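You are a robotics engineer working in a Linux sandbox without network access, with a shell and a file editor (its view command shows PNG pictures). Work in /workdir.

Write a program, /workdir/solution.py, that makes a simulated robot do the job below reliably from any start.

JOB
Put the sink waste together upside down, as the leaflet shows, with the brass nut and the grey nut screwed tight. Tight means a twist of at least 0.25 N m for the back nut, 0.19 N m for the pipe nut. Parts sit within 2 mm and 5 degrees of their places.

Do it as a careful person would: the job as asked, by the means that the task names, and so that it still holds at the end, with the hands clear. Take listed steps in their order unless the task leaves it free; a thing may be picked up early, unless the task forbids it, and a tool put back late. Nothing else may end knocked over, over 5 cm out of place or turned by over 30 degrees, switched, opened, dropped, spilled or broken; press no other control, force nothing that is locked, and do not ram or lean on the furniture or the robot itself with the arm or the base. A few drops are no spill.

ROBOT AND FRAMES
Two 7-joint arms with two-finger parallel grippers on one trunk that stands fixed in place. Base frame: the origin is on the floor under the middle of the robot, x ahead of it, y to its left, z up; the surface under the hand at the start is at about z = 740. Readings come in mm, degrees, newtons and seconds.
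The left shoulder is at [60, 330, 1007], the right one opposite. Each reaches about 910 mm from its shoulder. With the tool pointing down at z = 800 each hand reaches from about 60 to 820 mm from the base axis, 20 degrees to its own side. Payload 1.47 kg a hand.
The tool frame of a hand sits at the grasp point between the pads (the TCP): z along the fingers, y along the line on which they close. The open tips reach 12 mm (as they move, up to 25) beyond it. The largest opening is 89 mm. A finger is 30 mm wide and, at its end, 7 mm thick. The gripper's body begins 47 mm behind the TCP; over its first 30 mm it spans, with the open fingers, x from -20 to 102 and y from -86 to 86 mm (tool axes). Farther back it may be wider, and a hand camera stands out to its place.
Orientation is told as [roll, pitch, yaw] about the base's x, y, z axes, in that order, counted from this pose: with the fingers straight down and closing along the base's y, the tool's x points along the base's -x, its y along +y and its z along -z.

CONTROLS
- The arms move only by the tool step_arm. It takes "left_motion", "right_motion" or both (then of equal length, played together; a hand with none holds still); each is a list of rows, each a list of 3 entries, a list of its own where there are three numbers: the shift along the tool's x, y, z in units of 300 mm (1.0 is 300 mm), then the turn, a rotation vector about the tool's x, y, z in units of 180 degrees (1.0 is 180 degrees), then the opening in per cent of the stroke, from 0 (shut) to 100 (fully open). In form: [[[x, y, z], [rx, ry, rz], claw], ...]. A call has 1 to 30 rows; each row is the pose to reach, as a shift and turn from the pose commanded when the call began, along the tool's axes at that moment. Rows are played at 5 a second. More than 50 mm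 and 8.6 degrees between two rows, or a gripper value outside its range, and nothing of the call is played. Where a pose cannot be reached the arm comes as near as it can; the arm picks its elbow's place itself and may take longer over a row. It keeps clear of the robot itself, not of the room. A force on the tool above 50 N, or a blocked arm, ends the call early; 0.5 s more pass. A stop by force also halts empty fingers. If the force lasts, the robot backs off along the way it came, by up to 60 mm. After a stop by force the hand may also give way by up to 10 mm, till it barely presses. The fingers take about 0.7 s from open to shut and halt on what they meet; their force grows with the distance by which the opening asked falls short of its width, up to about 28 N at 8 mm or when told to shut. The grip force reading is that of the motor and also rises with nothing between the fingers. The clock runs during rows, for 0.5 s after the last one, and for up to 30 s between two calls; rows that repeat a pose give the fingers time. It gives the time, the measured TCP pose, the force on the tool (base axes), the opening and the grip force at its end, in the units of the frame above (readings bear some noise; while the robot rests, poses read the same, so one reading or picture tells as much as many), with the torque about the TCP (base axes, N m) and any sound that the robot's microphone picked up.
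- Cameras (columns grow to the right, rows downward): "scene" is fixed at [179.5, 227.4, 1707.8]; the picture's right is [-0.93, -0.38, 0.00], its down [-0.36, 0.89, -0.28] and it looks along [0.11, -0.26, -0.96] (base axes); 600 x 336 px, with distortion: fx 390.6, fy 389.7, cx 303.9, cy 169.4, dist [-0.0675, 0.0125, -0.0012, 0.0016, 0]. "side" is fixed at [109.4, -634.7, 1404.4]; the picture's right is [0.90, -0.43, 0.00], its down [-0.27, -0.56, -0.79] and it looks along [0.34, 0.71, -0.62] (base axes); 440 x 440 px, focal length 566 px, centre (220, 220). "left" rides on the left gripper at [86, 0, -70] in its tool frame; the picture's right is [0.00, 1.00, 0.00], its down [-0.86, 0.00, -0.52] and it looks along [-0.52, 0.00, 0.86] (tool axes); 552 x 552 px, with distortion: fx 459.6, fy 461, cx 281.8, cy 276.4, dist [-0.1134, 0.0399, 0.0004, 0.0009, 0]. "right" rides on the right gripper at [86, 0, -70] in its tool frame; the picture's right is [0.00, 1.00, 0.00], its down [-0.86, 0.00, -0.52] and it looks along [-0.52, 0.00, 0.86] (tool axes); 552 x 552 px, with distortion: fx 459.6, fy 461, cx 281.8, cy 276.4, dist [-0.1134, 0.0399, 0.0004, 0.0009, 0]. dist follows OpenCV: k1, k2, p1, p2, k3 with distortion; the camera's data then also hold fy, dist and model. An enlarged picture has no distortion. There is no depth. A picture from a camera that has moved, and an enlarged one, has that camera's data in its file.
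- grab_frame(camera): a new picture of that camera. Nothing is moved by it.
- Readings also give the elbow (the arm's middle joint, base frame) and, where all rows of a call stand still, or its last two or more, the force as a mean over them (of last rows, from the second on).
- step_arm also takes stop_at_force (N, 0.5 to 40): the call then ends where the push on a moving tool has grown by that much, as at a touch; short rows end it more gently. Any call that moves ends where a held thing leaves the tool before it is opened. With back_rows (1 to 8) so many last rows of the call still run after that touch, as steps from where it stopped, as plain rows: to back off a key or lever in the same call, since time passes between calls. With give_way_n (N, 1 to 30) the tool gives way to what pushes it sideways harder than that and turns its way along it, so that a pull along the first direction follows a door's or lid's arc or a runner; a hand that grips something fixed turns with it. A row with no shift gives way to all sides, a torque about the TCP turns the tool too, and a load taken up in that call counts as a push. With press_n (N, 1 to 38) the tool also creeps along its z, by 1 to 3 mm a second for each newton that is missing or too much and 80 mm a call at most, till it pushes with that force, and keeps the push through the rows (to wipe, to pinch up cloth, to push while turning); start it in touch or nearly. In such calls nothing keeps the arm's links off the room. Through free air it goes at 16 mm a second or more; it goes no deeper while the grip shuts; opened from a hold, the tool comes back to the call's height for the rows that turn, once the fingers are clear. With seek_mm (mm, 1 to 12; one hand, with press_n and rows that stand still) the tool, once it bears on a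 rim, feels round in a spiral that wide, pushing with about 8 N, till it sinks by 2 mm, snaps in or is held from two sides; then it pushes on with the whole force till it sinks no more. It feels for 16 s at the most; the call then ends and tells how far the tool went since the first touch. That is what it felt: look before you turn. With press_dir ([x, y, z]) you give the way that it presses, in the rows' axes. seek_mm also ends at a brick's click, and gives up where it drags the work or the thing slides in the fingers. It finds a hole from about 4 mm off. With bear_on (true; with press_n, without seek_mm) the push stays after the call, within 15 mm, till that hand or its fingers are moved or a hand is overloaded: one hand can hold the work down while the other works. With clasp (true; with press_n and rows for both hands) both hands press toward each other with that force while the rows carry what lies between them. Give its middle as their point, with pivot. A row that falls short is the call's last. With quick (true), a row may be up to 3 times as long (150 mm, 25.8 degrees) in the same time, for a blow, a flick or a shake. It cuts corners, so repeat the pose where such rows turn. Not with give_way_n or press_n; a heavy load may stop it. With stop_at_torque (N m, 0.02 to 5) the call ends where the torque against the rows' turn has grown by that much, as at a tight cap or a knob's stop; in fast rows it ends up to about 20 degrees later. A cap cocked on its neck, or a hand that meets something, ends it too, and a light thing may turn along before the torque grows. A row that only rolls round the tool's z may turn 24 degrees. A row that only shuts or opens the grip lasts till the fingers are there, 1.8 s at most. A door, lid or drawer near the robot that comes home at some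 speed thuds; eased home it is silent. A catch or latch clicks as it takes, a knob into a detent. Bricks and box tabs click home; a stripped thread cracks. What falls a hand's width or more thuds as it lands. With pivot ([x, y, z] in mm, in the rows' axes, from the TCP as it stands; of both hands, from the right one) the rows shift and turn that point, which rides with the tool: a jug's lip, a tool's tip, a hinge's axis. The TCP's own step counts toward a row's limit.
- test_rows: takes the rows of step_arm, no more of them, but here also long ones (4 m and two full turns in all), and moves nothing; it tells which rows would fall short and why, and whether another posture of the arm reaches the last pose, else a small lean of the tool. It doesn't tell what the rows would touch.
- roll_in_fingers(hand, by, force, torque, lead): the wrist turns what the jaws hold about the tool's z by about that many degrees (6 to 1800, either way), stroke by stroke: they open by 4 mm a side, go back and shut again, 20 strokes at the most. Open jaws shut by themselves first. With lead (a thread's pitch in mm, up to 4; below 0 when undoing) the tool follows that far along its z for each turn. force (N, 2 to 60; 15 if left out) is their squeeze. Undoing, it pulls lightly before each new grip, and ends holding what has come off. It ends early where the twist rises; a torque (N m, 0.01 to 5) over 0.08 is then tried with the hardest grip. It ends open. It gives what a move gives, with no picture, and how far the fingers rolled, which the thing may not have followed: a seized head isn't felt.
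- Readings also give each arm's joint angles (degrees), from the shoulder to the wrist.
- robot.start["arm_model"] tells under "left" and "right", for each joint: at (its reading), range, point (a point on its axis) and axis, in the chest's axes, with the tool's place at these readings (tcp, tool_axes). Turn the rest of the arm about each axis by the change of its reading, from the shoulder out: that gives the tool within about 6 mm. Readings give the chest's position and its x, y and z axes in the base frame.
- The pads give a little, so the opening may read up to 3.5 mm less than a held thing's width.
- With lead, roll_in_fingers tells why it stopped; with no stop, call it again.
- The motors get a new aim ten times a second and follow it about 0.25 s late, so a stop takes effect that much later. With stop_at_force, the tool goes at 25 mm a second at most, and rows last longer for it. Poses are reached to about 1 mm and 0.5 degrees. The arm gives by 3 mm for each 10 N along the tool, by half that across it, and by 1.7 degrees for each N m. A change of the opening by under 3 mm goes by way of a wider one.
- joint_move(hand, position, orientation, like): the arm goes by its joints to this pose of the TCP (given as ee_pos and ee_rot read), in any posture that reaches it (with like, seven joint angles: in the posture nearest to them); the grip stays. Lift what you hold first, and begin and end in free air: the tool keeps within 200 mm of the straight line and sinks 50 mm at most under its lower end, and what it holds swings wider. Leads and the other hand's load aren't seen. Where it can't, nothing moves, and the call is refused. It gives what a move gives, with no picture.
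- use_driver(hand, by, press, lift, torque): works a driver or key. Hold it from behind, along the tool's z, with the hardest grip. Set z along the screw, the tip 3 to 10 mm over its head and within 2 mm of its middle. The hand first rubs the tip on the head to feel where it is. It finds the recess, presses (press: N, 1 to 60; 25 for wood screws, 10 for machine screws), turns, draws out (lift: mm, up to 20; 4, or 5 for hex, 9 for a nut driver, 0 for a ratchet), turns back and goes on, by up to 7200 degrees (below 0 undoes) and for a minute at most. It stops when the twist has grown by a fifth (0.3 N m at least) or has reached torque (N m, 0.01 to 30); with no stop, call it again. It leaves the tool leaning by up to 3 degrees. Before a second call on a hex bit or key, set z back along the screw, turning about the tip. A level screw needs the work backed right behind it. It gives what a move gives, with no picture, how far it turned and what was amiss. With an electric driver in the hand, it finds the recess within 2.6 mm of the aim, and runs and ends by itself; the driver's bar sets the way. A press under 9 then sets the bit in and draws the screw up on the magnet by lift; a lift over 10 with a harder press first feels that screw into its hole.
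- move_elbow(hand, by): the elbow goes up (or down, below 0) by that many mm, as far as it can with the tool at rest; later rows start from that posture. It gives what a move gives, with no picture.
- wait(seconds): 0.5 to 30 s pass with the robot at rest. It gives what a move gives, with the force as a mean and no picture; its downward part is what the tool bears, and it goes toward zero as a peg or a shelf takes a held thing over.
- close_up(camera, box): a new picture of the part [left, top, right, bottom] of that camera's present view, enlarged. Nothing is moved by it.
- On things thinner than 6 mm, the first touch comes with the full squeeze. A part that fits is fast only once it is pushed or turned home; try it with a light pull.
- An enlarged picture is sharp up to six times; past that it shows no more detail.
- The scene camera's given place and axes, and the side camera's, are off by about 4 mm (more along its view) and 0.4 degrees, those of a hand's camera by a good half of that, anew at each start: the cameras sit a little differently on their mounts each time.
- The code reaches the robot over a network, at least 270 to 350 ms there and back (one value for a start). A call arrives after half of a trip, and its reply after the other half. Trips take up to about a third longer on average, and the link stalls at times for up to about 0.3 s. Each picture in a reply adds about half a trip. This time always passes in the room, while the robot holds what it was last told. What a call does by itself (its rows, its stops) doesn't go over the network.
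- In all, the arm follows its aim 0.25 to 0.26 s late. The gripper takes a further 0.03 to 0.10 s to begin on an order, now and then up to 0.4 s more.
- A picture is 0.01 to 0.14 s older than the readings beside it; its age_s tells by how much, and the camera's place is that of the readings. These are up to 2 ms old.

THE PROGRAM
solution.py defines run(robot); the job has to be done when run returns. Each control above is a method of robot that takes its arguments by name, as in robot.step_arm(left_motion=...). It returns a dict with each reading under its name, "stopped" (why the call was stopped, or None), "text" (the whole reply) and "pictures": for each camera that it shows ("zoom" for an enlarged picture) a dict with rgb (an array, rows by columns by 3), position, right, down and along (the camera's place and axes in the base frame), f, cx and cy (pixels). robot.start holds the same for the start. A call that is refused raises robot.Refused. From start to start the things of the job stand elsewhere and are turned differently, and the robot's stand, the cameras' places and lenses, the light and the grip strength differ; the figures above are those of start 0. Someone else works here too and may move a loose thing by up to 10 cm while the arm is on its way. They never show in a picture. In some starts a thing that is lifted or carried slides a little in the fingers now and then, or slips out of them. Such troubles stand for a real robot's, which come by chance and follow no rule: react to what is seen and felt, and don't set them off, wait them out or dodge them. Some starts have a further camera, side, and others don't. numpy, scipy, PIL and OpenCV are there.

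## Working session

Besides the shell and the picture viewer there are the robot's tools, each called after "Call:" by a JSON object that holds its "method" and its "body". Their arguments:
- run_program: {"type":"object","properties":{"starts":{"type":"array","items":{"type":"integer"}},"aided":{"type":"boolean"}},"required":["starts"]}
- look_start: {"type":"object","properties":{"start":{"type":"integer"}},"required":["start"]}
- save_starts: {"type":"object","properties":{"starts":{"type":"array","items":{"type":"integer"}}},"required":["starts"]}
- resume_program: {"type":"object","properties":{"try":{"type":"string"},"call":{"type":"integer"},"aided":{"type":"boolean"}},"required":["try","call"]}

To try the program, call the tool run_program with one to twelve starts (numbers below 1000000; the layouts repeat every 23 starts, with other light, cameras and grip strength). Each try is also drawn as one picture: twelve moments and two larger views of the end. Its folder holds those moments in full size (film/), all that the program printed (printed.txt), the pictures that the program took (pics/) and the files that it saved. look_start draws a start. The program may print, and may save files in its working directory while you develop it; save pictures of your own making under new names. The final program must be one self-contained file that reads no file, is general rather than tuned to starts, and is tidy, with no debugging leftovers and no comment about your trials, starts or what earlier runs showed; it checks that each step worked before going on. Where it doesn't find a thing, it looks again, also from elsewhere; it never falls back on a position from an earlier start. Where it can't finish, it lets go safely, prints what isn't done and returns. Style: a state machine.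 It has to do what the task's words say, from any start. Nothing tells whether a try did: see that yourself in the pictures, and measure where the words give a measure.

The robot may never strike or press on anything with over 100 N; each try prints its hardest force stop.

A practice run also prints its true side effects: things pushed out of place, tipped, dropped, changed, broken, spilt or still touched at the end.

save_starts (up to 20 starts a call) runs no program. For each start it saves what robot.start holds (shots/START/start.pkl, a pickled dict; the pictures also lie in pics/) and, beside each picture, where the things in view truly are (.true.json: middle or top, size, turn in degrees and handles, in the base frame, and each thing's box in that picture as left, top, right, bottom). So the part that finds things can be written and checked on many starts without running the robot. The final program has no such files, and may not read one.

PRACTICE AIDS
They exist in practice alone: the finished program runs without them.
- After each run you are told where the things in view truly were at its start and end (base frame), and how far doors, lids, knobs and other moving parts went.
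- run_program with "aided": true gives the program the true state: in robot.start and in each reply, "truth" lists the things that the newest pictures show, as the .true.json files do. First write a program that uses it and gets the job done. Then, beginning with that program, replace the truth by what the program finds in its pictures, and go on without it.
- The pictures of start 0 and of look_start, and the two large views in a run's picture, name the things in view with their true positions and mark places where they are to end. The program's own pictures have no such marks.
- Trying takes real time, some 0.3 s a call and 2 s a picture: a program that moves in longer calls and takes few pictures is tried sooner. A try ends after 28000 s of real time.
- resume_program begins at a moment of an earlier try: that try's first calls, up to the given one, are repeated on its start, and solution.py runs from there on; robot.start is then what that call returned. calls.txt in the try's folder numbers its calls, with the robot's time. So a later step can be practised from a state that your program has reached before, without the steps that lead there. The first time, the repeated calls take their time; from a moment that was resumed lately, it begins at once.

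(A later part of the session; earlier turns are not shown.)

```bash
cd /workdir; cat src/d_arm.py src/e_room.py
```

```text
# ---------------------------------------------------------------- the arms

GIVE = np.array([0.15, 0.15, 0.3])


class Trouble(Exception):
    """A step did not work."""


class Chain:
    """The joints of an arm: tells which poses it reaches, and in what posture."""

    def __init__(self, model, chest):
        self.at, self.limits = np.array(model['at']), np.array(model['range'])
        self.points = chest.to_world(np.array(model['point']))
        self.axes = unit(np.array(model['axis']) @ chest.R.T)
        self.tool = chest @ Pose(np.array(model['tcp']), np.array(model['tool_axes']).T)
        self.shoulder = self.points[0]

    def forward(self, joints):
        """The tool's pose, and a point on each joint's axis and its direction."""
        moved, points, axes = IDENTITY, [], []
        for point, axis, angle in zip(self.points, self.axes, joints - self.at):
            points.append(moved.to_world(point))
            axes.append(moved.R @ axis)
            moved = moved @ IDENTITY.turned(axis * angle, point)
        return moved @ self.tool, np.array(points), np.array(axes)

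    def spare(self, joints):
        """How far each joint is from its end, or from where the elbow or the wrist is straight."""
        return np.r_[joints - self.limits[:, 0], self.limits[:, 1] - joints, joints[3] - 30, joints[5]]

    def posture(self, pose):
        """Joint angles for the pose with the elbow upright, or None if the arm would be near an end."""
        facing = azimuth(pose.p - 250 * pose.z - self.shoulder)
        joints = np.array([facing * self.axes[0][2], 0, 0, 100, 0, 95, 0])
        tool, _, axes = self.forward(joints)
        joints[6] = rotvec(swing(pose.z, tool.z) @ pose.R @ tool.R.T) @ axes[6]
        for _ in range(15):
            tool, points, axes = self.forward(joints)
            miss = np.r_[pose.p - tool.p, 200 * np.radians(rotvec(pose.R @ tool.R.T))]
            if np.abs(miss).max() < 1:
                return wrap(joints) if self.spare(wrap(joints)).min() > 15 else None
            jacobian = np.c_[np.cross(axes, tool.p - points), 200 * axes].T * [1, 1, 0, 1, 1, 1, 1]
            step = np.degrees(jacobian.T @ np.linalg.solve(jacobian @ jacobian.T + 50 * np.eye(6), miss))
            joints = joints + step * min(1, 30 / np.abs(step).max())
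        return None

    def strain(self, joints):
        """A cost for a posture: it grows near the ends of the arm's reach."""
        return np.inf if joints is None else (np.maximum(40 - self.spare(joints), 0) ** 2).sum() / 200


def effort(joints, other):
    """A cost for going from one posture to another."""
    return np.abs(joints - other).max() / 150


class Link:
    """The robot and the newest readings that it gave."""

    def __init__(self, robot):
        self.robot, self.readings = robot, robot.start

    def call(self, control, **arguments):
        """Runs a control and tells whether it was stopped."""
        try:
            self.readings = getattr(self.robot, control)(**arguments)
        except self.robot.Refused as refusal:
            raise Trouble(f'{control} was refused: {refusal}') from None
        return bool(self.readings['stopped'])


class Arm:
    """One arm with its hand and its camera."""

    def __init__(self, link, side):
        start = link.robot.start
        self.link, self.side, self.sign = link, side, 1 if side == 'left' else -1
        chest = Pose(np.array(start['chest position']), np.array(start['chest axes']).T)
        self.chain = Chain(start['arm_model'][side], chest)
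        self.aim, self.opening, self.mount = self.pose, FULL_GAP, IDENTITY
        self.home = Pose(np.array([300, 520 * self.sign, 1080.0]), tool_axes(180))
        self.lens = View(start['pictures'][side], self.pose, self.gap, IDENTITY)

    def read(self, name):
        return np.array(self.link.readings[f'{self.side}_{name}'], float)

    @property
    def pose(self):
        axes = Rotation.from_euler('xyz', self.read('ee_rot'), degrees=True).as_matrix() @ FINGERS_DOWN
        return Pose(self.read('ee_pos'), axes)

    @property
    def gap(self):
        return float(self.read('finger_gap'))

    @property
    def joints(self):
        return self.read('joint angles')

    @property
    def force(self):
        return self.read('mean force' if f'{self.side}_mean force' in self.link.readings else 'contact_force')

    @property
    def lag(self):
        """In free air: what to add to a pose, in its own frame, so that the hand really takes it."""
        return self.pose.inverse() @ self.aim

    def twist(self, centre):
        """The torque on the tool about the upright axis through a point."""
        return self.read('wrist_torque')[2] + cross(self.pose.p - centre, self.force)[2] / 1000

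    def follow(self, poses, rest=2, **limits):
        """Plays poses as rows. Tells whether the arm was stopped."""
        poses = poses + poses[-1:] * rest
        for rows in np.array_split(np.arange(len(poses)), len(poses) // 30 + 1):
            steps = [self.aim.inverse() @ poses[k] for k in rows]
            motion = [[list(step.p / 300), list(rotvec(step.R) / 180), 100 * min(self.opening / FULL_GAP, 1)]
                      for step in steps]
            if self.link.call('step_arm', **{self.side + '_motion': motion}, **limits):
                self.aim = self.pose
                return True
            self.aim = poses[rows[-1]]
        return False

    def move(self, *targets, step=40, angle=8, **limits):
        """Goes through the targets on straight lines. Tells whether the arm was stopped."""
        poses = [self.aim]
        for target in targets:
            poses += poses[-1].towards(target, step, angle)
        return self.follow(poses[1:], **limits)

    def settle(self, within=0.5):
        """In free air, takes out what is left between the pose that was asked for and the measured one."""
        target = self.aim
        for _ in range(3):
            miss, askew = self.pose.p - target.p, np.linalg.norm(rotvec(self.pose.R @ target.R.T)) > 0.6
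            if np.linalg.norm(miss) < within and not askew:
                return
            self.aim = Pose(self.pose.p - 0.4 * np.clip(miss, -1, 1), self.pose.R if askew else target.R)
            self.move(target, step=20)
        if np.linalg.norm(self.pose.p - target.p) > 4:
            self.aim = self.pose
            raise Trouble(f'the {self.side} arm does not get to its place')

    def jump(self, target):
        """Goes by the joints, which also sets the elbow upright again."""
        joints = self.chain.posture(target)
        if joints is None:
            raise Trouble(f'the {self.side} arm does not reach its place')
        angles = Rotation.from_matrix(target.R @ FINGERS_DOWN).as_euler('xyz', degrees=True)
        if self.link.call('joint_move', hand=self.side, position=list(target.p), orientation=list(angles),
                          like=list(joints)):
            self.aim = self.pose
            raise Trouble(f'the {self.side} arm was stopped on its way')
        self.aim = target

    def mean_twist(self, centre, count):
        twists = []
        for _ in range(count):
            self.link.call('wait', seconds=0.5)
            twists.append(self.twist(centre))
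        return np.mean(twists)

    def open(self, opening):
        self.opening = opening
        self.follow([self.aim], rest=3)

    def bear(self, newtons):
        """Presses straight down with that force, and with none sideways."""
        for _ in range(4):
            excess = self.force - UP * newtons
            if np.abs(excess).max() < 1.5:
                return
            self.move(self.aim.shifted(self.aim.R @ (GIVE * (excess @ self.aim.R))), step=3, rest=3)

    def facing(self, point, axes, distance, aside=0):
        """The tool's pose, with these axes, from which the camera looks at a point."""
        return Pose(point - axes @ CAMERA.to_world(np.array([aside, 0, distance])), axes)

    def look(self, points=None, margin=12):
        """A picture: of the whole view, or enlarged round the points."""
        if points is None:
            picture = self.link.robot.grab_frame(camera=self.side)['pictures'][self.side]
        else:
            lens = self.lens.moved(self.pose, self.gap)
            size, pixels = np.array(lens.rgb.shape[1::-1]) - 1, lens.project(points)
            half = min(np.ptp(pixels, axis=0).max() / 2 + margin * lens.scale(points[0]), size.min() / 2)
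            middle = np.clip((pixels.min(0) + pixels.max(0)) / 2, half, size - half)
            box = [int(edge) for edge in np.r_[middle - half, middle + half]]
            picture = self.link.robot.close_up(camera=self.side, box=box)['pictures']['zoom']
        return View(picture, self.pose, self.gap, self.mount)


# ---------------------------------------------------------------- the room

TABLE = 740.0
BOARD_HEIGHT = 8.0
BAR_HALF = np.array([46.0, 9.0])
TALLEST = BOARD_HEIGHT + PIPE.height
TRUNK = 130.0


class Room:
    """What is known of the table: the parts, the board, the bars under the washers and the leaflet."""

    def __init__(self):
        self.poses, self.stack = {}, [WASTE]
        self.board, self.bars, self.leaflet = None, [], None

    @property
    def foot(self):
        return self.poses[WASTE].p

    @property
    def table(self):
        return self.foot[2] - BOARD_HEIGHT if WASTE in self.poses else TABLE

    @property
    def ceiling(self):
        """A height that no part reaches."""
        return max([self.table + TALLEST] + [part.highest(pose) for part, pose in self.poses.items()])

    @property
    def anchor(self):
        """The part of the stack that the next part goes over or into."""
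        return [part for part in self.stack if part in (WASTE, SEAL, PIPE)][-1]

    @property
    def mouth(self):
        return self.anchor.top(self.poses[self.anchor])

    def others(self, *skip):
        return [(part, pose) for part, pose in self.poses.items() if part not in skip]

    def stacked(self, *skip):
        return [(part, self.poses[part]) for part in self.stack if part not in skip]

    def landing(self, part):
        """Where a part comes to rest when it is put on the stack."""
        return Pose.along(self.foot + UP * (THREADS[part].start if part in THREADS else part.seat))

    def move_stack(self, point):
        """Notes that the stack's axis goes through this point."""
        shift = flat(point - self.foot)
        self.poses.update({part: pose.shifted(shift) for part, pose in self.stacked()})

    def floor(self, points):
        """The height of the table, the board or a bar under each point; until they are seen, of what may be there."""
        if not self.board:
            return np.full(len(points), self.table + TALLEST)
        level = np.full(len(points), self.table)
        for top, half in [self.board] + self.bars:
            level[(np.abs(top.to_local(points)[:, :2]) < half + 2).all(1)] = top.p[2]
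        return level

    def headroom(self, points):
        return (points[:, 2] - self.floor(points)).min()

    def clearance(self, points, skip=()):
        """How far the points keep from the parts and the leaflet."""
        gaps = [part.distance(pose, points) for part, pose in self.others(*skip)]
        if self.leaflet:
            gaps.append(self.leaflet.to_local(points)[:, 2].min() - 6)
        return min(gaps, default=np.inf)

    def crowding(self, tool, gaps=(FULL_GAP,), skip=()):
        """A cost for the hand being there: near things, near the trunk, or low beyond the board's ends."""
        points = tool.to_world(hand_skin(*gaps))
        headroom = self.headroom(points)
        clearance = self.clearance(points, skip) if headroom > 0.9 else 0
        if clearance < 1.5:
            return np.inf
        cost = (max(14 - clearance, 0) / 6) ** 2 + max(3 - headroom, 0) / 2 + max(TRUNK - points[:, 0].min(), 0) / 10
        if self.board:
            beyond = np.abs(self.board.top.to_local(points)[:, 1]) - self.board.half[1] - 10
            cost += max(np.minimum(beyond, self.table + 70 - points[:, 2]).max(), 0) / 6
        return cost

    def before_leaflet(self, point, margin=-25):
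        return not self.leaflet or self.leaflet.to_local(point)[2] > margin

    def possible(self, part, pose):
        """Whether a part can be there: not in the table, the air, another part or the leaflet's drawings."""
        return (-15 < part.lowest(pose) - self.table < 60 and self.before_leaflet(part.middle(pose), 8)
                and all(other.distance(there, part.points(pose)) > -5 for other, there in self.others(part)))


# ---------------------------------------------------------------- planning

HOVER = 20.0

Choice = namedtuple('Choice', 'cost arm tool joints')
NO_CHOICE = Choice(np.inf, None, None, None)


def cheapest(choices):
    return min(choices, key=lambda choice: choice.cost, default=NO_CHOICE)


class Planner:
    """Chooses the arm and the pose of the hand for looking, picking up, putting down and screwing.

    doubt adds chance to the costs, so that what has failed is not tried the same way again.
    """

    def __init__(self, room):
        self.room, self.doubt, self.dice = room, 0.0, np.random.default_rng(0)

    def choice(self, arm, tool, cost):
        joints = arm.chain.posture(tool) if cost < np.inf else None
        return Choice(cost + arm.chain.strain(joints), arm, tool, joints)

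    def chance(self):
        return self.doubt * self.dice.random()

    def nearest(self, choices):
        """The best choice, counting the way to it from where its arm is."""
        return cheapest(choice._replace(cost=choice.cost + effort(choice.joints, choice.arm.joints) + self.chance())
                        for choice in choices if choice.cost < np.inf)

    def vantage(self, arms, point, pitch, distance):
        """A pose from which a camera looks at the point."""
        tools = [(arm, arm.facing(point, tool_axes(yaw, pitch), distance)) for arm in arms for yaw in range(0, 360, 30)]
        return self.nearest(self.choice(arm, tool, self.room.crowding(tool)) for arm, tool in tools)

    def lift(self, part, grip):
        """How far above its landing the part must be let go, for the hand to keep off the stack."""
        points = (self.room.landing(part) @ grip).to_world(hand_skin(*part.gaps))
        margin = 3 if PIPE in self.room.stack else 0.9
        for lift in range(part.drop + 1):
            if all(other.distance(pose, points + UP * lift) > margin for other, pose in self.room.stacked()):
                return lift
        return np.inf

    def placings(self, arm, part, grip, foot, rise):
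        """The ways to stand the held part upright on that foot, coming down from so much higher."""
        skip = self.room.stack + [part]
        tools = [Pose(foot, turn(UP * yaw)) @ grip for yaw in range(0, 360, 15)]
        lows = [self.choice(arm, tool, self.room.crowding(tool, part.gaps, skip)) for tool in tools]
        highs = [self.choice(arm, low.tool.shifted(UP * rise), low.cost) for low in lows]
        return [low._replace(cost=high.cost) for low, high in zip(lows, highs) if high.cost < np.inf]

    def fittings(self, arm, part, grip):
        """The ways to put the held part on the stack."""
        lift, room = self.lift(part, grip), self.room
        if lift == np.inf:
            return []
        foot = room.landing(part).p + UP * lift
        return self.placings(arm, part, grip, foot, room.mouth[2] + HOVER - foot[2])

    def hover(self, fitting, part, grip):
        """A pose over the stack from which the camera sees the stack's mouth past the held part."""
        room, arm = self.room, fitting.arm
        above = fitting.tool.shifted(UP * (room.mouth[2] + HOVER - (fitting.tool @ grip.inverse()).p[2]))
        rim = room.mouth + np.array([heading(a) * 17 for a in range(0, 360, 15)])
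        back = unit(flat(room.mouth - above.to_world(CAMERA.p)))

        def cost(shift):
            tool = above.shifted(shift)
            hidden = 1 - arm.lens.moved(tool, part.width).shows(rim, [(part, tool @ grip.inverse())]).mean()
            return 10 * max(hidden, 0.2) + np.linalg.norm(shift) / 20 + room.crowding(tool, part.gaps, room.stack) + self.chance()

        return above.shifted(min((back * out + UP * up for out in (-15, 0, 15, 30, 45) for up in (0, 20, 40)), key=cost))

    def grips(self, part):
        """The ways to close round a part with the fingers level: cost, height, pitch and the tool's pose."""
        pose = self.room.poses[part]
        pose = Pose(pose.p, pose.R @ turn(UP * azimuth(pose.R[2])))
        pitches = range(-105, 106, 15) if part is PIPE else (0, 10, -10, 20, -20, 30, -30, 45, -45)
        for rank, height in enumerate(part.grips):
            for pitch, yaw in product(pitches, range(0, 360, 15)):
                tool = pose @ part.grip(height, yaw, pitch)
                slant = angle_between(tool.z, -UP)
                if abs(tool.R[2, 1]) > 0.14 or slant > 60:
                    continue
                if part.distance(pose, tool.to_world(hand_skin(part.opening))) > 3:
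                    cost = rank / 2 + (pitch / (45 if part is PIPE else 14)) ** 2 + (slant / 50) ** 2 + 5 * abs(tool.R[2, 1])
                    yield cost + self.room.crowding(tool, part.gaps, [part]) + self.chance(), height, pitch, tool

    def pick(self, arms, part):
        """The best way to take a part; one from which it cannot go on the stack at once comes last."""
        found, fittings = NO_CHOICE, {}
        for cost, height, pitch, tool in sorted(self.grips(part), key=lambda grip: grip[0]):
            if cost >= found.cost:
                break
            for arm in arms:
                choice = self.choice(arm, tool, cost)
                if choice.cost >= found.cost or arm.chain.posture(tool.shifted(UP * 120)) is None:
                    continue
                if (arm, height, pitch) not in fittings:
                    fittings[arm, height, pitch] = self.fittings(arm, part, part.grip(height, 0, pitch))
                onward = min([way.cost + effort(way.joints, choice.joints) for way in fittings[arm, height, pitch]] + [15])
                total = choice.cost + onward + effort(choice.joints, arm.joints) / 4
                found = cheapest([found, choice._replace(cost=total)])
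        return found

    def free_spot(self, arms, arm, part, grip):
        """A way to set the held part down on the board, where both arms reach it if that can be."""
        top, half = self.room.board
        spots = [top.to_world(np.array([x, y, 0]))
                 for x in np.linspace(-1, 1, 5) * (half[0] - 40) for y in np.linspace(-1, 1, 13) * (half[1] - 40)]
        costs = []
        for spot in spots:
            rim = spot + np.array([heading(a) * (part.radius + 22) for a in range(0, 360, 15)] + [UP * 0]) + UP
            gap = self.room.clearance(rim, [part]) if self.room.floor(rim).max() <= spot[2] else 0
            reach = max(np.linalg.norm(flat(spot - other.chain.shoulder)) for other in arms)
            costs.append(reach / 50 + max(30 - gap, 0) / 10 + self.chance() if gap > 0 else np.inf)
        for k in np.argsort(costs)[:min(12, np.isfinite(costs).sum())]:
            points = (Pose.along(spots[k]) @ grip).to_world(hand_skin(*part.gaps))
            foot = spots[k] + UP * max(spots[k][2] + 1 - points[:, 2].min(), 0)
            choice = self.nearest(way._replace(cost=way.cost + self.room.crowding(way.tool, part.gaps, [part]))
                                  for way in self.placings(arm, part, grip, foot, HOVER))
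            if choice.cost < np.inf:
                return choice
        return NO_CHOICE

    def stroke(self, arms, nut):
        """The best start for turning a nut clockwise, and the angle through which the hand can turn from it."""
        thread, found = THREADS[nut], (NO_CHOICE, 0)
        tools = [self.room.poses[nut] @ nut.grip(thread.grip, yaw, thread.pitch) for yaw in range(360, 0, -10)]
        costs = [self.room.crowding(tool, nut.gaps, self.room.stack) for tool in tools]
        for arm in arms:
            ways = [self.choice(arm, tool, cost) for tool, cost in zip(tools, costs)] * 2
            for first in range(len(tools)):
                worst, chance = ways[first].cost, self.chance()
                for count in range(1, 21 if thread.pitch == 0 else 13):
                    before, way = ways[first + count - 1:first + count + 1]
                    worst = max(worst, way.cost)
                    if worst == np.inf or np.abs(way.joints - before.joints).max() > 30:
                        break
                    if count >= 4 and worst + 30 / count + chance < found[0].cost:
                        found = ways[first]._replace(cost=worst + 30 / count + chance), 10 * count
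        return found

    def route(self, arm, target, skin, swing_over):
        """The poses above the two ends of a way between which the hand, given as points, passes everything."""
        room, ends = self.room, (arm.aim, target)
        level = max(end.p[2] for end in ends)
        if swing_over:
            level = max([level] + [room.ceiling + 55 - (skin @ end.R.T)[:, 2].min() for end in ends])
        for rise in range(0, 200, 15):
            start, end = (Pose(np.r_[end.p[:2], level + rise], end.R) for end in ends)
            last = arm.chain.posture(end)
            if last is None:
                break
            way = start.towards(end, 15, 8)
            if swing_over:
                first = arm.chain.posture(start)
                first = arm.joints if first is None or effort(first, arm.joints) > 0.6 else first
                way = [arm.chain.forward(joints)[0] for joints in np.linspace(first, last, 12)[1:]]
            points = np.vstack([pose.to_world(skin) for pose in way])
            if min(room.headroom(points), room.clearance(points)) > (25 if swing_over else 12):
                return start, end
        raise Trouble(f'the {arm.side} arm has no clear way')
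```

```bash
cd /workdir; cat src/f_job.py
```

```text
# ---------------------------------------------------------------- the job

CAMERA_DOWN = 31
MOST_SETBACKS = 10
SEARCH_ORDER = (FIBRE, BACK_NUT, SEAL, CONE, RUBBER, TRAP_NUT, PIPE_NUT, PIPE)
CALIBRATION_VIEWS = ((20, 0, 205, 50), (65, 0, 300, -90), (110, 31, 230, 0), (155, -14, 250, 0), (200, 0, 205, -50),
                     (245, 0, 300, 90))


class Job:
    """The state machine. A state does its step, checks it and returns the next state, or raises Trouble."""

    def __init__(self, robot):
        self.link = Link(robot)
        self.arms = [Arm(self.link, side) for side in ('left', 'right')]
        self.room = Room()
        self.plan = Planner(self.room)
        self.arm = None             # the arm at work; the other one is at home
        self.part = None            # the part being worked on
        self.grip = None            # the tool's pose in that part's frame, while it is held
        self.tool = None            # where the hand is to go next
        self.sweep = 0              # how far it can turn a nut from there
        self.last_seen = {}
        self.calibrated, self.tight = [], []
        self.setbacks = self.looks = 0
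        self.inspected = False

    def run(self):
        state = self.clear_view
        while state:
            try:
                state = state()
            except Trouble as trouble:
                print('Setback:', trouble)
                self.setbacks += 1
                self.looks, self.plan.doubt = 0, min(self.setbacks - 0.5, 4)
                state = self.recover if self.setbacks <= MOST_SETBACKS else self.give_up

    # ---- shared moves and looks

    def travel(self, arm, target, opening=None):
        """Brings the hand, with what it holds, over everything to the target."""
        if self.arm and self.arm is not arm:
            self.travel(self.arm, self.arm.home)
        self.arm, joints = arm, arm and arm.chain.posture(target)
        if joints is None:
            raise Trouble('no arm reaches the place')
        skin = hand_skin(round(arm.gap), opening or round(arm.gap))
        if self.grip:
            skin = np.vstack([skin, self.part.points(self.grip.inverse())])
        far = effort(joints, arm.joints) > (0.5 if self.grip else 0.27)
        start, end = self.plan.route(arm, target, skin, far)
        stopped = start.p[2] > arm.aim.p[2] + 1 and arm.move(start, step=25, rest=0)
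        if opening and not stopped and opening != arm.opening:
            arm.open(opening)
        if far and not stopped:
            arm.jump(end)
        low = np.clip(self.room.ceiling + 5 - target.to_world(skin)[:, 2].min(), 0, end.p[2] - target.p[2])
        if stopped or arm.move(end, target.shifted(UP * low), step=30) or (low and arm.move(target, stop_at_force=10)):
            raise Trouble(f'the {arm.side} hand was stopped on its way')
        arm.settle(2)

    def stand_over(self, point, pitch, distance, arms=None):
        choice = self.plan.vantage(arms or self.arms, point, pitch, distance)
        self.travel(choice.arm, choice.tool, FULL_GAP)

    def stations(self, middle):
        """Goes from one place to the next round a point, and gives a picture from above at each."""
        for x, y in ((-70, 170), (70, 170), (70, 0), (-70, 0), (-70, -170), (70, -170)):
            point = middle + [x, y, 0] + self.plan.doubt * self.plan.dice.uniform(-15, 15, 3) * [1, 1, 0]
            self.stand_over(point, CAMERA_DOWN, 330, sorted(self.arms, key=lambda arm: arm is not self.arm))
            yield self.arm.look()

    def spot(self, view, part, axes):
        """The best sighting of a loose part in a whole picture, confirmed in an enlarged one."""
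        room, others, found = self.room, self.room.others(part), best([])
        possible = partial(room.possible, part)
        for pose in search(view, part, axes, room.table + BOARD_HEIGHT, 3, room.before_leaflet, possible):
            rough = refine(view, part, pose, others, rounds=1)
            if found.score < CLEAR and rough.score > LIKELY and possible(rough.pose):
                sighting = refine(self.arm.look(part.points(rough.pose)), part, rough.pose, others)
                if sighting.score > SEEN and possible(sighting.pose):
                    found = best([found, sighting])
        return found

    def note(self, part, pose):
        upright = angle_between(pose.z, UP) < 4
        self.room.poses[part] = self.last_seen[part] = part.centred(part.middle(pose), UP) if upright else pose

    def lower(self, target, force, step):
        """Goes over the target and down to it. Gives how far short a touch has ended that, or None."""
        arm, lag = self.arm, self.arm.lag
        aim = target @ lag
        if arm.move(Pose(np.r_[aim.p[:2], arm.aim.p[2]], aim.R), step=15):
            raise Trouble(f'the {arm.side} hand was stopped on its way')
        return arm.pose.p[2] - target.p[2] if arm.move(aim, step=step, stop_at_force=force) else None

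    def holds(self, part):
        return -4.5 < self.arm.gap - part.width < 3

    def shut_on(self, part):
        self.arm.open(0)
        if not self.holds(part):
            raise Trouble(f'the fingers did not close on the {part.name}')

    # ---- getting to know the table

    def clear_view(self):
        for arm in self.arms:
            self.travel(arm, arm.home)
        return self.choose

    def choose(self):
        room = self.room
        loose = [part for part in room.stack if part in THREADS and part not in self.tight]
        missing = [part for part in PARTS if part not in room.stack]
        if WASTE not in room.poses:
            return self.find_waste
        if len(self.calibrated) < len(self.arms):
            return self.calibrate
        if not room.leaflet:
            return self.find_leaflet
        if not room.board:
            return self.survey
        if not loose + missing:
            return self.finish if self.inspected else self.inspect
        self.part = (loose + missing)[0]
        if loose:
            return self.reach_nut
        return self.approach if self.part in room.poses else self.find_part

    def find_waste(self):
        for view in self.stations(np.array([470, 0, TABLE])):
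            sighting = self.spot(view, WASTE, STANDING)
            if sighting.score:
                self.note(WASTE, sighting.pose)
                return self.choose
        raise Trouble('the sink waste is not to be seen')

    def calibrate(self):
        """Finds how a hand's camera sits on its mount, from views of the waste from all round."""
        arm = next(arm for arm in self.arms[::-1] if arm not in self.calibrated)
        pose, sightings = self.room.poses[WASTE], []
        for yaw, pitch, distance, aside in CALIBRATION_VIEWS:
            for yaw, pitch in ((yaw, pitch), (yaw + 15, pitch), (yaw - 15, pitch), (yaw, pitch - 15), (yaw, pitch + 15)):
                tool = arm.facing(WASTE.middle(pose), tool_axes(yaw * arm.sign, pitch), distance, aside)
                if arm.chain.strain(arm.chain.posture(tool)) < 5:
                    self.travel(arm, tool)
                    view = arm.look(WASTE.points(pose))
                    sighting = best_of(view, WASTE, [pose] + search(view, WASTE, STANDING, pose.p[2], 2))
                    if sighting.score > SEEN:
                        sightings.append((view.hand, WASTE.middle(sighting.pose)))
                    break
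        mount, middle, miss = solve_mount(sightings) if len(sightings) > 2 else (None, None, np.inf)
        if miss > 0.8:
            del self.room.poses[WASTE]
            raise Trouble(f'the views of the waste from the {arm.side} camera do not agree')
        arm.mount = mount
        self.calibrated.append(arm)
        self.note(WASTE, WASTE.centred(middle, UP))
        return self.choose

    def find_leaflet(self):
        """Measures the plane of the leaflet, which stands close behind the parts."""
        foot = self.room.foot
        tools = [Pose(foot + [-10, 0, 212], tool_axes(yaw, -22)) for yaw in (-15, 0, 15)]
        choice, views = self.plan.nearest(self.plan.choice(arm, tool, 0) for arm in self.arms for tool in tools), []
        for aside in (-55, 55):
            self.travel(choice.arm, choice.tool.shifted([0, aside, 0]))
            self.link.call('wait', seconds=0.5)
            views.append(self.arm.look())
        points = triangulate(*views)
        points = points[(points[:, 2] > foot[2] + 22) & (np.linalg.norm(points - foot, axis=1) > 120)]
        plane = plane_through(points, views[0].eye)
        if not plane or plane.z[2] > 0.85:
            raise Trouble('the leaflet is not to be seen')
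        self.room.leaflet = plane
        return self.choose

    def survey(self):
        """Finds the board and the parts; those that look less like any other come first."""
        room, views = self.room, []
        for view in self.stations(room.foot):
            views.append(view)
            for part, axes in [(part, PROPPED) for part in SEARCH_ORDER] + [(PIPE, LYING)]:
                sighting = best([]) if part in room.poses else self.spot(view, part, axes)
                if sighting.score > CLEAR:
                    self.note(part, sighting.pose)
        room.board = board_round(room.foot, views)
        if not room.board:
            raise Trouble('the board is not to be seen')
        room.bars = [Block(Pose(pose.p, room.board.top.R), BAR_HALF) for part, pose in room.others()
                     if part in (RUBBER, FIBRE) and pose.p[2] > room.foot[2] + 4]
        self.setbacks, self.plan.doubt = 0, 0
        return self.choose

    def find_part(self):
        """Looks for a part that is not where it was: first near there, then all over the table."""
        part, room = self.part, self.room

        def views():
            if part in self.last_seen:
                self.stand_over(np.r_[self.last_seen[part].p[:2], room.table], CAMERA_DOWN, 330)
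                yield self.arm.look()
            yield from self.stations(room.foot)

        for view in views():
            sighting = best(self.spot(view, part, axes) for axes in ([PROPPED, LYING] if part is PIPE else [PROPPED]))
            if sighting.score > (CLEAR if self.setbacks < 3 else SEEN):
                self.note(part, sighting.pose)
                return self.choose
        raise Trouble(f'the {part.name} is not to be seen')

    # ---- putting a part on

    def approach(self):
        """Brings the open hand over the part and looks whether it still lies as planned."""
        part, room = self.part, self.room
        choice, planned = self.plan.pick(self.arms, part), room.poses[part]
        if choice.cost == np.inf:
            del room.poses[part]
            raise Trouble(f'there is no room to take the {part.name}')
        rise = part.highest(planned) + 22 - choice.tool.to_world(hand_skin(part.opening))[:, 2].min()
        self.travel(choice.arm, choice.tool.shifted(UP * rise), part.opening)
        sighting = refine(self.arm.look(part.points(planned)), part, planned, room.others(part))
        if sighting.score < SEEN:
            del room.poses[part]
            raise Trouble(f'the {part.name} is not where it was')
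        self.note(part, sighting.pose)
        pose = room.poses[part]
        self.tool = Pose(pose.p, swing(planned.z, pose.z) @ planned.R) @ planned.inverse() @ choice.tool
        changed = np.linalg.norm(part.middle(pose) - part.middle(planned)) > 5 or angle_between(pose.z, planned.z) > 6
        if changed or room.crowding(self.tool, part.gaps, [part]) > choice.cost + 3:
            return self.look_again(self.approach)
        return self.grasp

    def look_again(self, state):
        self.looks += 1
        if self.looks > 4:
            raise Trouble(f'the views of the {self.part.name} do not agree')
        return state

    def grasp(self):
        arm, part = self.arm, self.part
        short = self.lower(self.tool, force=6, step=5)
        if short is not None:
            if short > 2.5:
                raise Trouble(f'the hand met something over the {part.name}')
            arm.move(arm.aim.shifted(UP * 0.8))
        self.shut_on(part)
        self.grip, self.looks = self.room.poses.pop(part).inverse() @ arm.pose, 0
        return self.align

    def align(self):
        """Holds the part over the stack and measures the two against each other in one picture."""
        arm, part, room, anchor = self.arm, self.part, self.room, self.room.anchor
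        choice = self.plan.nearest(self.plan.fittings(arm, part, self.grip))
        if choice.cost == np.inf:
            return self.set_down
        self.travel(arm, self.plan.hover(choice, part, self.grip))
        expected = arm.pose @ self.grip.inverse()
        view = arm.look(np.vstack([part.points(expected), anchor.points(room.poses[anchor])]), margin=8)
        held = self.see_held(view, expected)
        self.grip = held.inverse() @ view.hand
        sighting = refine(view, anchor, room.poses[anchor], room.stacked(anchor) + [(part, held)])
        if sighting.score < SEEN:
            return self.find_stack
        shift = anchor.top(sighting.pose) - room.mouth
        room.move_stack(room.mouth + shift)
        if max(np.linalg.norm(shift), np.linalg.norm(held.p - expected.p), angle_between(held.z, UP)) > 5:
            return self.look_again(self.align)
        self.tool = Pose(room.mouth + UP * shift[2], swing(held.z, UP) @ held.R) @ self.grip
        return self.insert

    def see_held(self, view, expected):
        """The pose of the part in the fingers, where it may have slid or swung."""
        part = self.part
        sighting = refine(view, part, expected)
        if sighting.score < CLEAR:
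            touch = view.hand.to_world(UP * (tip_reach(part.width) - 5))
            poses = [expected.turned(view.hand.R[:, 1] * angle, touch).shifted(view.hand.R @ [x, 0, z])
                     for angle in (0, -14, 14, -28, 28) for x in (-7, 0, 7) for z in (-6, 0, 6, 12)]
            sighting = best([sighting, best_of(view, part, poses)])
        if sighting.score < SEEN:
            raise Trouble(f'the {part.name} is not to be seen in the fingers')
        return Pose(sighting.pose.p, swing(expected.z, sighting.pose.z) @ expected.R)

    def insert(self):
        arm, part, room = self.arm, self.part, self.room
        lift = min(self.plan.lift(part, self.grip), part.drop)
        nudge = heading(137 * self.setbacks) * np.clip(self.setbacks - 1, 0, 3) * 0.5
        target = self.tool.shifted(nudge - UP * (room.mouth[2] - room.landing(part).p[2] - lift))
        overshoot = 0 if lift > 2 else 2.5 + lift
        short = self.lower(target.shifted(-UP * overshoot), force=7, step=2)
        if not self.holds(part):
            raise Trouble(f'the {part.name} has left the fingers')
        if (short or 0) - overshoot > (2.5 if overshoot else 6):
            raise Trouble(f'the {part.name} stuck {short - overshoot:.0f} mm above its place')
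        self.let_go()
        return self.check

    def let_go(self):
        self.note(self.part, self.arm.pose @ self.grip.inverse())
        self.grip = None
        self.arm.open(self.part.opening)

    def check(self):
        """Looks whether the part has come down to its place."""
        part, room = self.part, self.room
        landing = room.landing(part)
        self.stand_over(part.middle(landing), 0, 230 if PIPE in room.stack + [part] else 190, [self.arm])
        view = self.arm.look(part.points(landing), margin=25)
        rises = np.arange(0, room.mouth[2] - landing.p[2] + 5, 5)
        sighting = best_of(view, part, [landing.shifted(UP * rise) for rise in rises], room.stacked())
        if sighting.score < SEEN:
            del room.poses[part]
            raise Trouble(f'the {part.name} is not on the stack')
        off = part.middle(sighting.pose) - part.middle(landing)
        if np.linalg.norm(flat(off)) > 5 or abs(off[2]) > 3.5 or angle_between(sighting.pose.z, UP) > 6:
            self.note(part, sighting.pose)
            raise Trouble(f'the {part.name} does not sit in its place')
        room.poses[part] = landing
        room.stack.append(part)
        return self.advance()

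    def advance(self):
        self.setbacks = self.looks = self.plan.doubt = 0
        return self.choose

    def set_down(self):
        """Stands the held part on the board, to take it anew."""
        choice = self.plan.free_spot(self.arms, self.arm, self.part, self.grip)
        self.travel(choice.arm, choice.tool and choice.tool.shifted(UP * HOVER))
        self.lower(choice.tool.shifted(-UP * 4), force=5, step=3)
        self.let_go()
        return self.look_again(self.choose)

    def find_stack(self):
        raise Trouble('the stack is not where it was')

    # ---- screwing a nut on

    def reach_nut(self):
        """Brings the open hand round the nut, at the start of a stroke."""
        nut, room = self.part, self.room
        choice, self.sweep = self.plan.stroke(self.arms, nut)
        self.travel(choice.arm, choice.tool and choice.tool.shifted(UP * 45), nut.opening)
        planned = room.poses[nut]
        sighting = refine(self.arm.look(nut.points(planned)), nut, planned, room.stacked(nut))
        if sighting.score < SEEN:
            return self.find_stack
        room.move_stack(nut.middle(sighting.pose))
        height = np.clip(sighting.pose.p[2] - room.foot[2], nut.seat, THREADS[nut].start)
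        room.poses[nut] = Pose.along(room.foot + UP * height)
        self.tool = choice.tool.shifted(room.poses[nut].p - planned.p)
        if (self.lower(self.tool, force=6, step=5) or 0) > 2.5:
            raise Trouble(f'the hand met something over the {nut.name}')
        return self.screw

    def turn_nut(self, angle, step, **limits):
        """Turns the held nut clockwise, following its thread. Tells whether the arm was stopped."""
        arm, nut, room = self.arm, self.part, self.room
        before, feed = arm.pose, -UP * THREADS[nut].lead / 360
        stopped = arm.follow([arm.aim.turned(-UP * a, room.foot).shifted(feed * a)
                              for a in np.linspace(0, angle, int(angle / step) + 1)[1:]], **limits)
        turned = (azimuth(before.R[:, 1]) - azimuth(arm.pose.R[:, 1]) + 30) % 360 - 30
        sunk = min(-feed[2] * turned, room.poses[nut].p[2] - room.foot[2] - nut.seat)
        room.poses[nut], self.tool = room.poses[nut].shifted(-UP * sunk), self.tool.shifted(-UP * sunk)
        return stopped

    def swing_back(self):
        """Lets go of the nut and takes the open hand back to the start of the stroke."""
        arm = self.arm
        arm.bear(0)
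        arm.open(self.part.opening)
        turned = (azimuth(self.tool.R[:, 1]) - azimuth(arm.aim.R[:, 1]) + 30) % 360 - 30
        if arm.follow([self.tool.turned(-UP * a, self.room.foot) for a in np.linspace(turned, 0, int(turned / 7.5) + 2)]):
            raise Trouble(f'the hand met something beside the {self.part.name}')
        arm.settle(1)

    def screw(self):
        for _ in range(8):
            self.shut_on(self.part)
            self.arm.bear(14)
            stopped = self.turn_nut(self.sweep, 7.5, stop_at_torque=0.1)
            self.swing_back()
            if stopped:
                return self.tighten
        return self.look_again(self.reach_nut)

    def tighten(self):
        """Presses the stack on the board and turns the nut until the wrist feels the twist that is asked for."""
        arm, nut, centre = self.arm, self.part, self.room.foot
        thread, twist = THREADS[nut], 0
        zero = arm.mean_twist(centre, 6)
        self.shut_on(nut)
        arm.bear(min(thread.press, 0.8 * arm.read('grasp_force')) if thread.pitch else thread.press)
        for _ in range(12):
            if self.turn_nut(3, 1):
                raise Trouble(f'the hand was stopped at the {nut.name}')
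            twist = max(twist, arm.mean_twist(centre, 6) - zero)
            if twist > 1.4 * thread.twist:
                break
        self.swing_back()
        if twist < 0.5 * thread.twist:
            return self.look_again(self.screw)
        if twist < thread.twist + 0.03:
            raise Trouble(f'the {nut.name} took a twist of only {twist:.2f} N m')
        return self.check_nut

    def check_nut(self):
        nut, room = self.part, self.room
        seated = Pose.along(room.foot + UP * nut.seat)
        self.stand_over(nut.middle(seated), 0, 230 if PIPE in room.stack else 190, [self.arm])
        sighting = best_of(self.arm.look(nut.points(seated), margin=20), nut, [seated, room.landing(nut)], room.stacked(nut))
        if sighting.score < SEEN or sighting.pose.p[2] > seated.p[2] + 2.5:
            raise Trouble(f'the {nut.name} is not down on its seat')
        room.poses[nut] = seated
        room.move_stack(nut.middle(sighting.pose))
        self.tight.append(nut)
        return self.advance()

    # ---- the end, and troubles

    def inspect(self):
        self.inspected = True
        return self.choose

    def finish(self):
        self.travel(self.arm, self.arm.home)
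        print('The sink waste is put together, and both nuts are tight.')

    def recover(self):
        """Gets the hand clear, and goes on from what is then the case."""
        arm = self.arm
        if self.grip and self.holds(self.part):
            return self.align if self.setbacks % 4 else self.set_down
        if self.grip:
            self.last_seen[self.part], self.grip = arm.pose @ self.grip.inverse(), None
        if arm.opening == 0:
            arm.open(self.part.opening)
        return self.choose

    def give_up(self):
        print('Not done:', [part.name for part in PARTS if part not in self.room.stack])


def run(robot):
    Job(robot).run()
```

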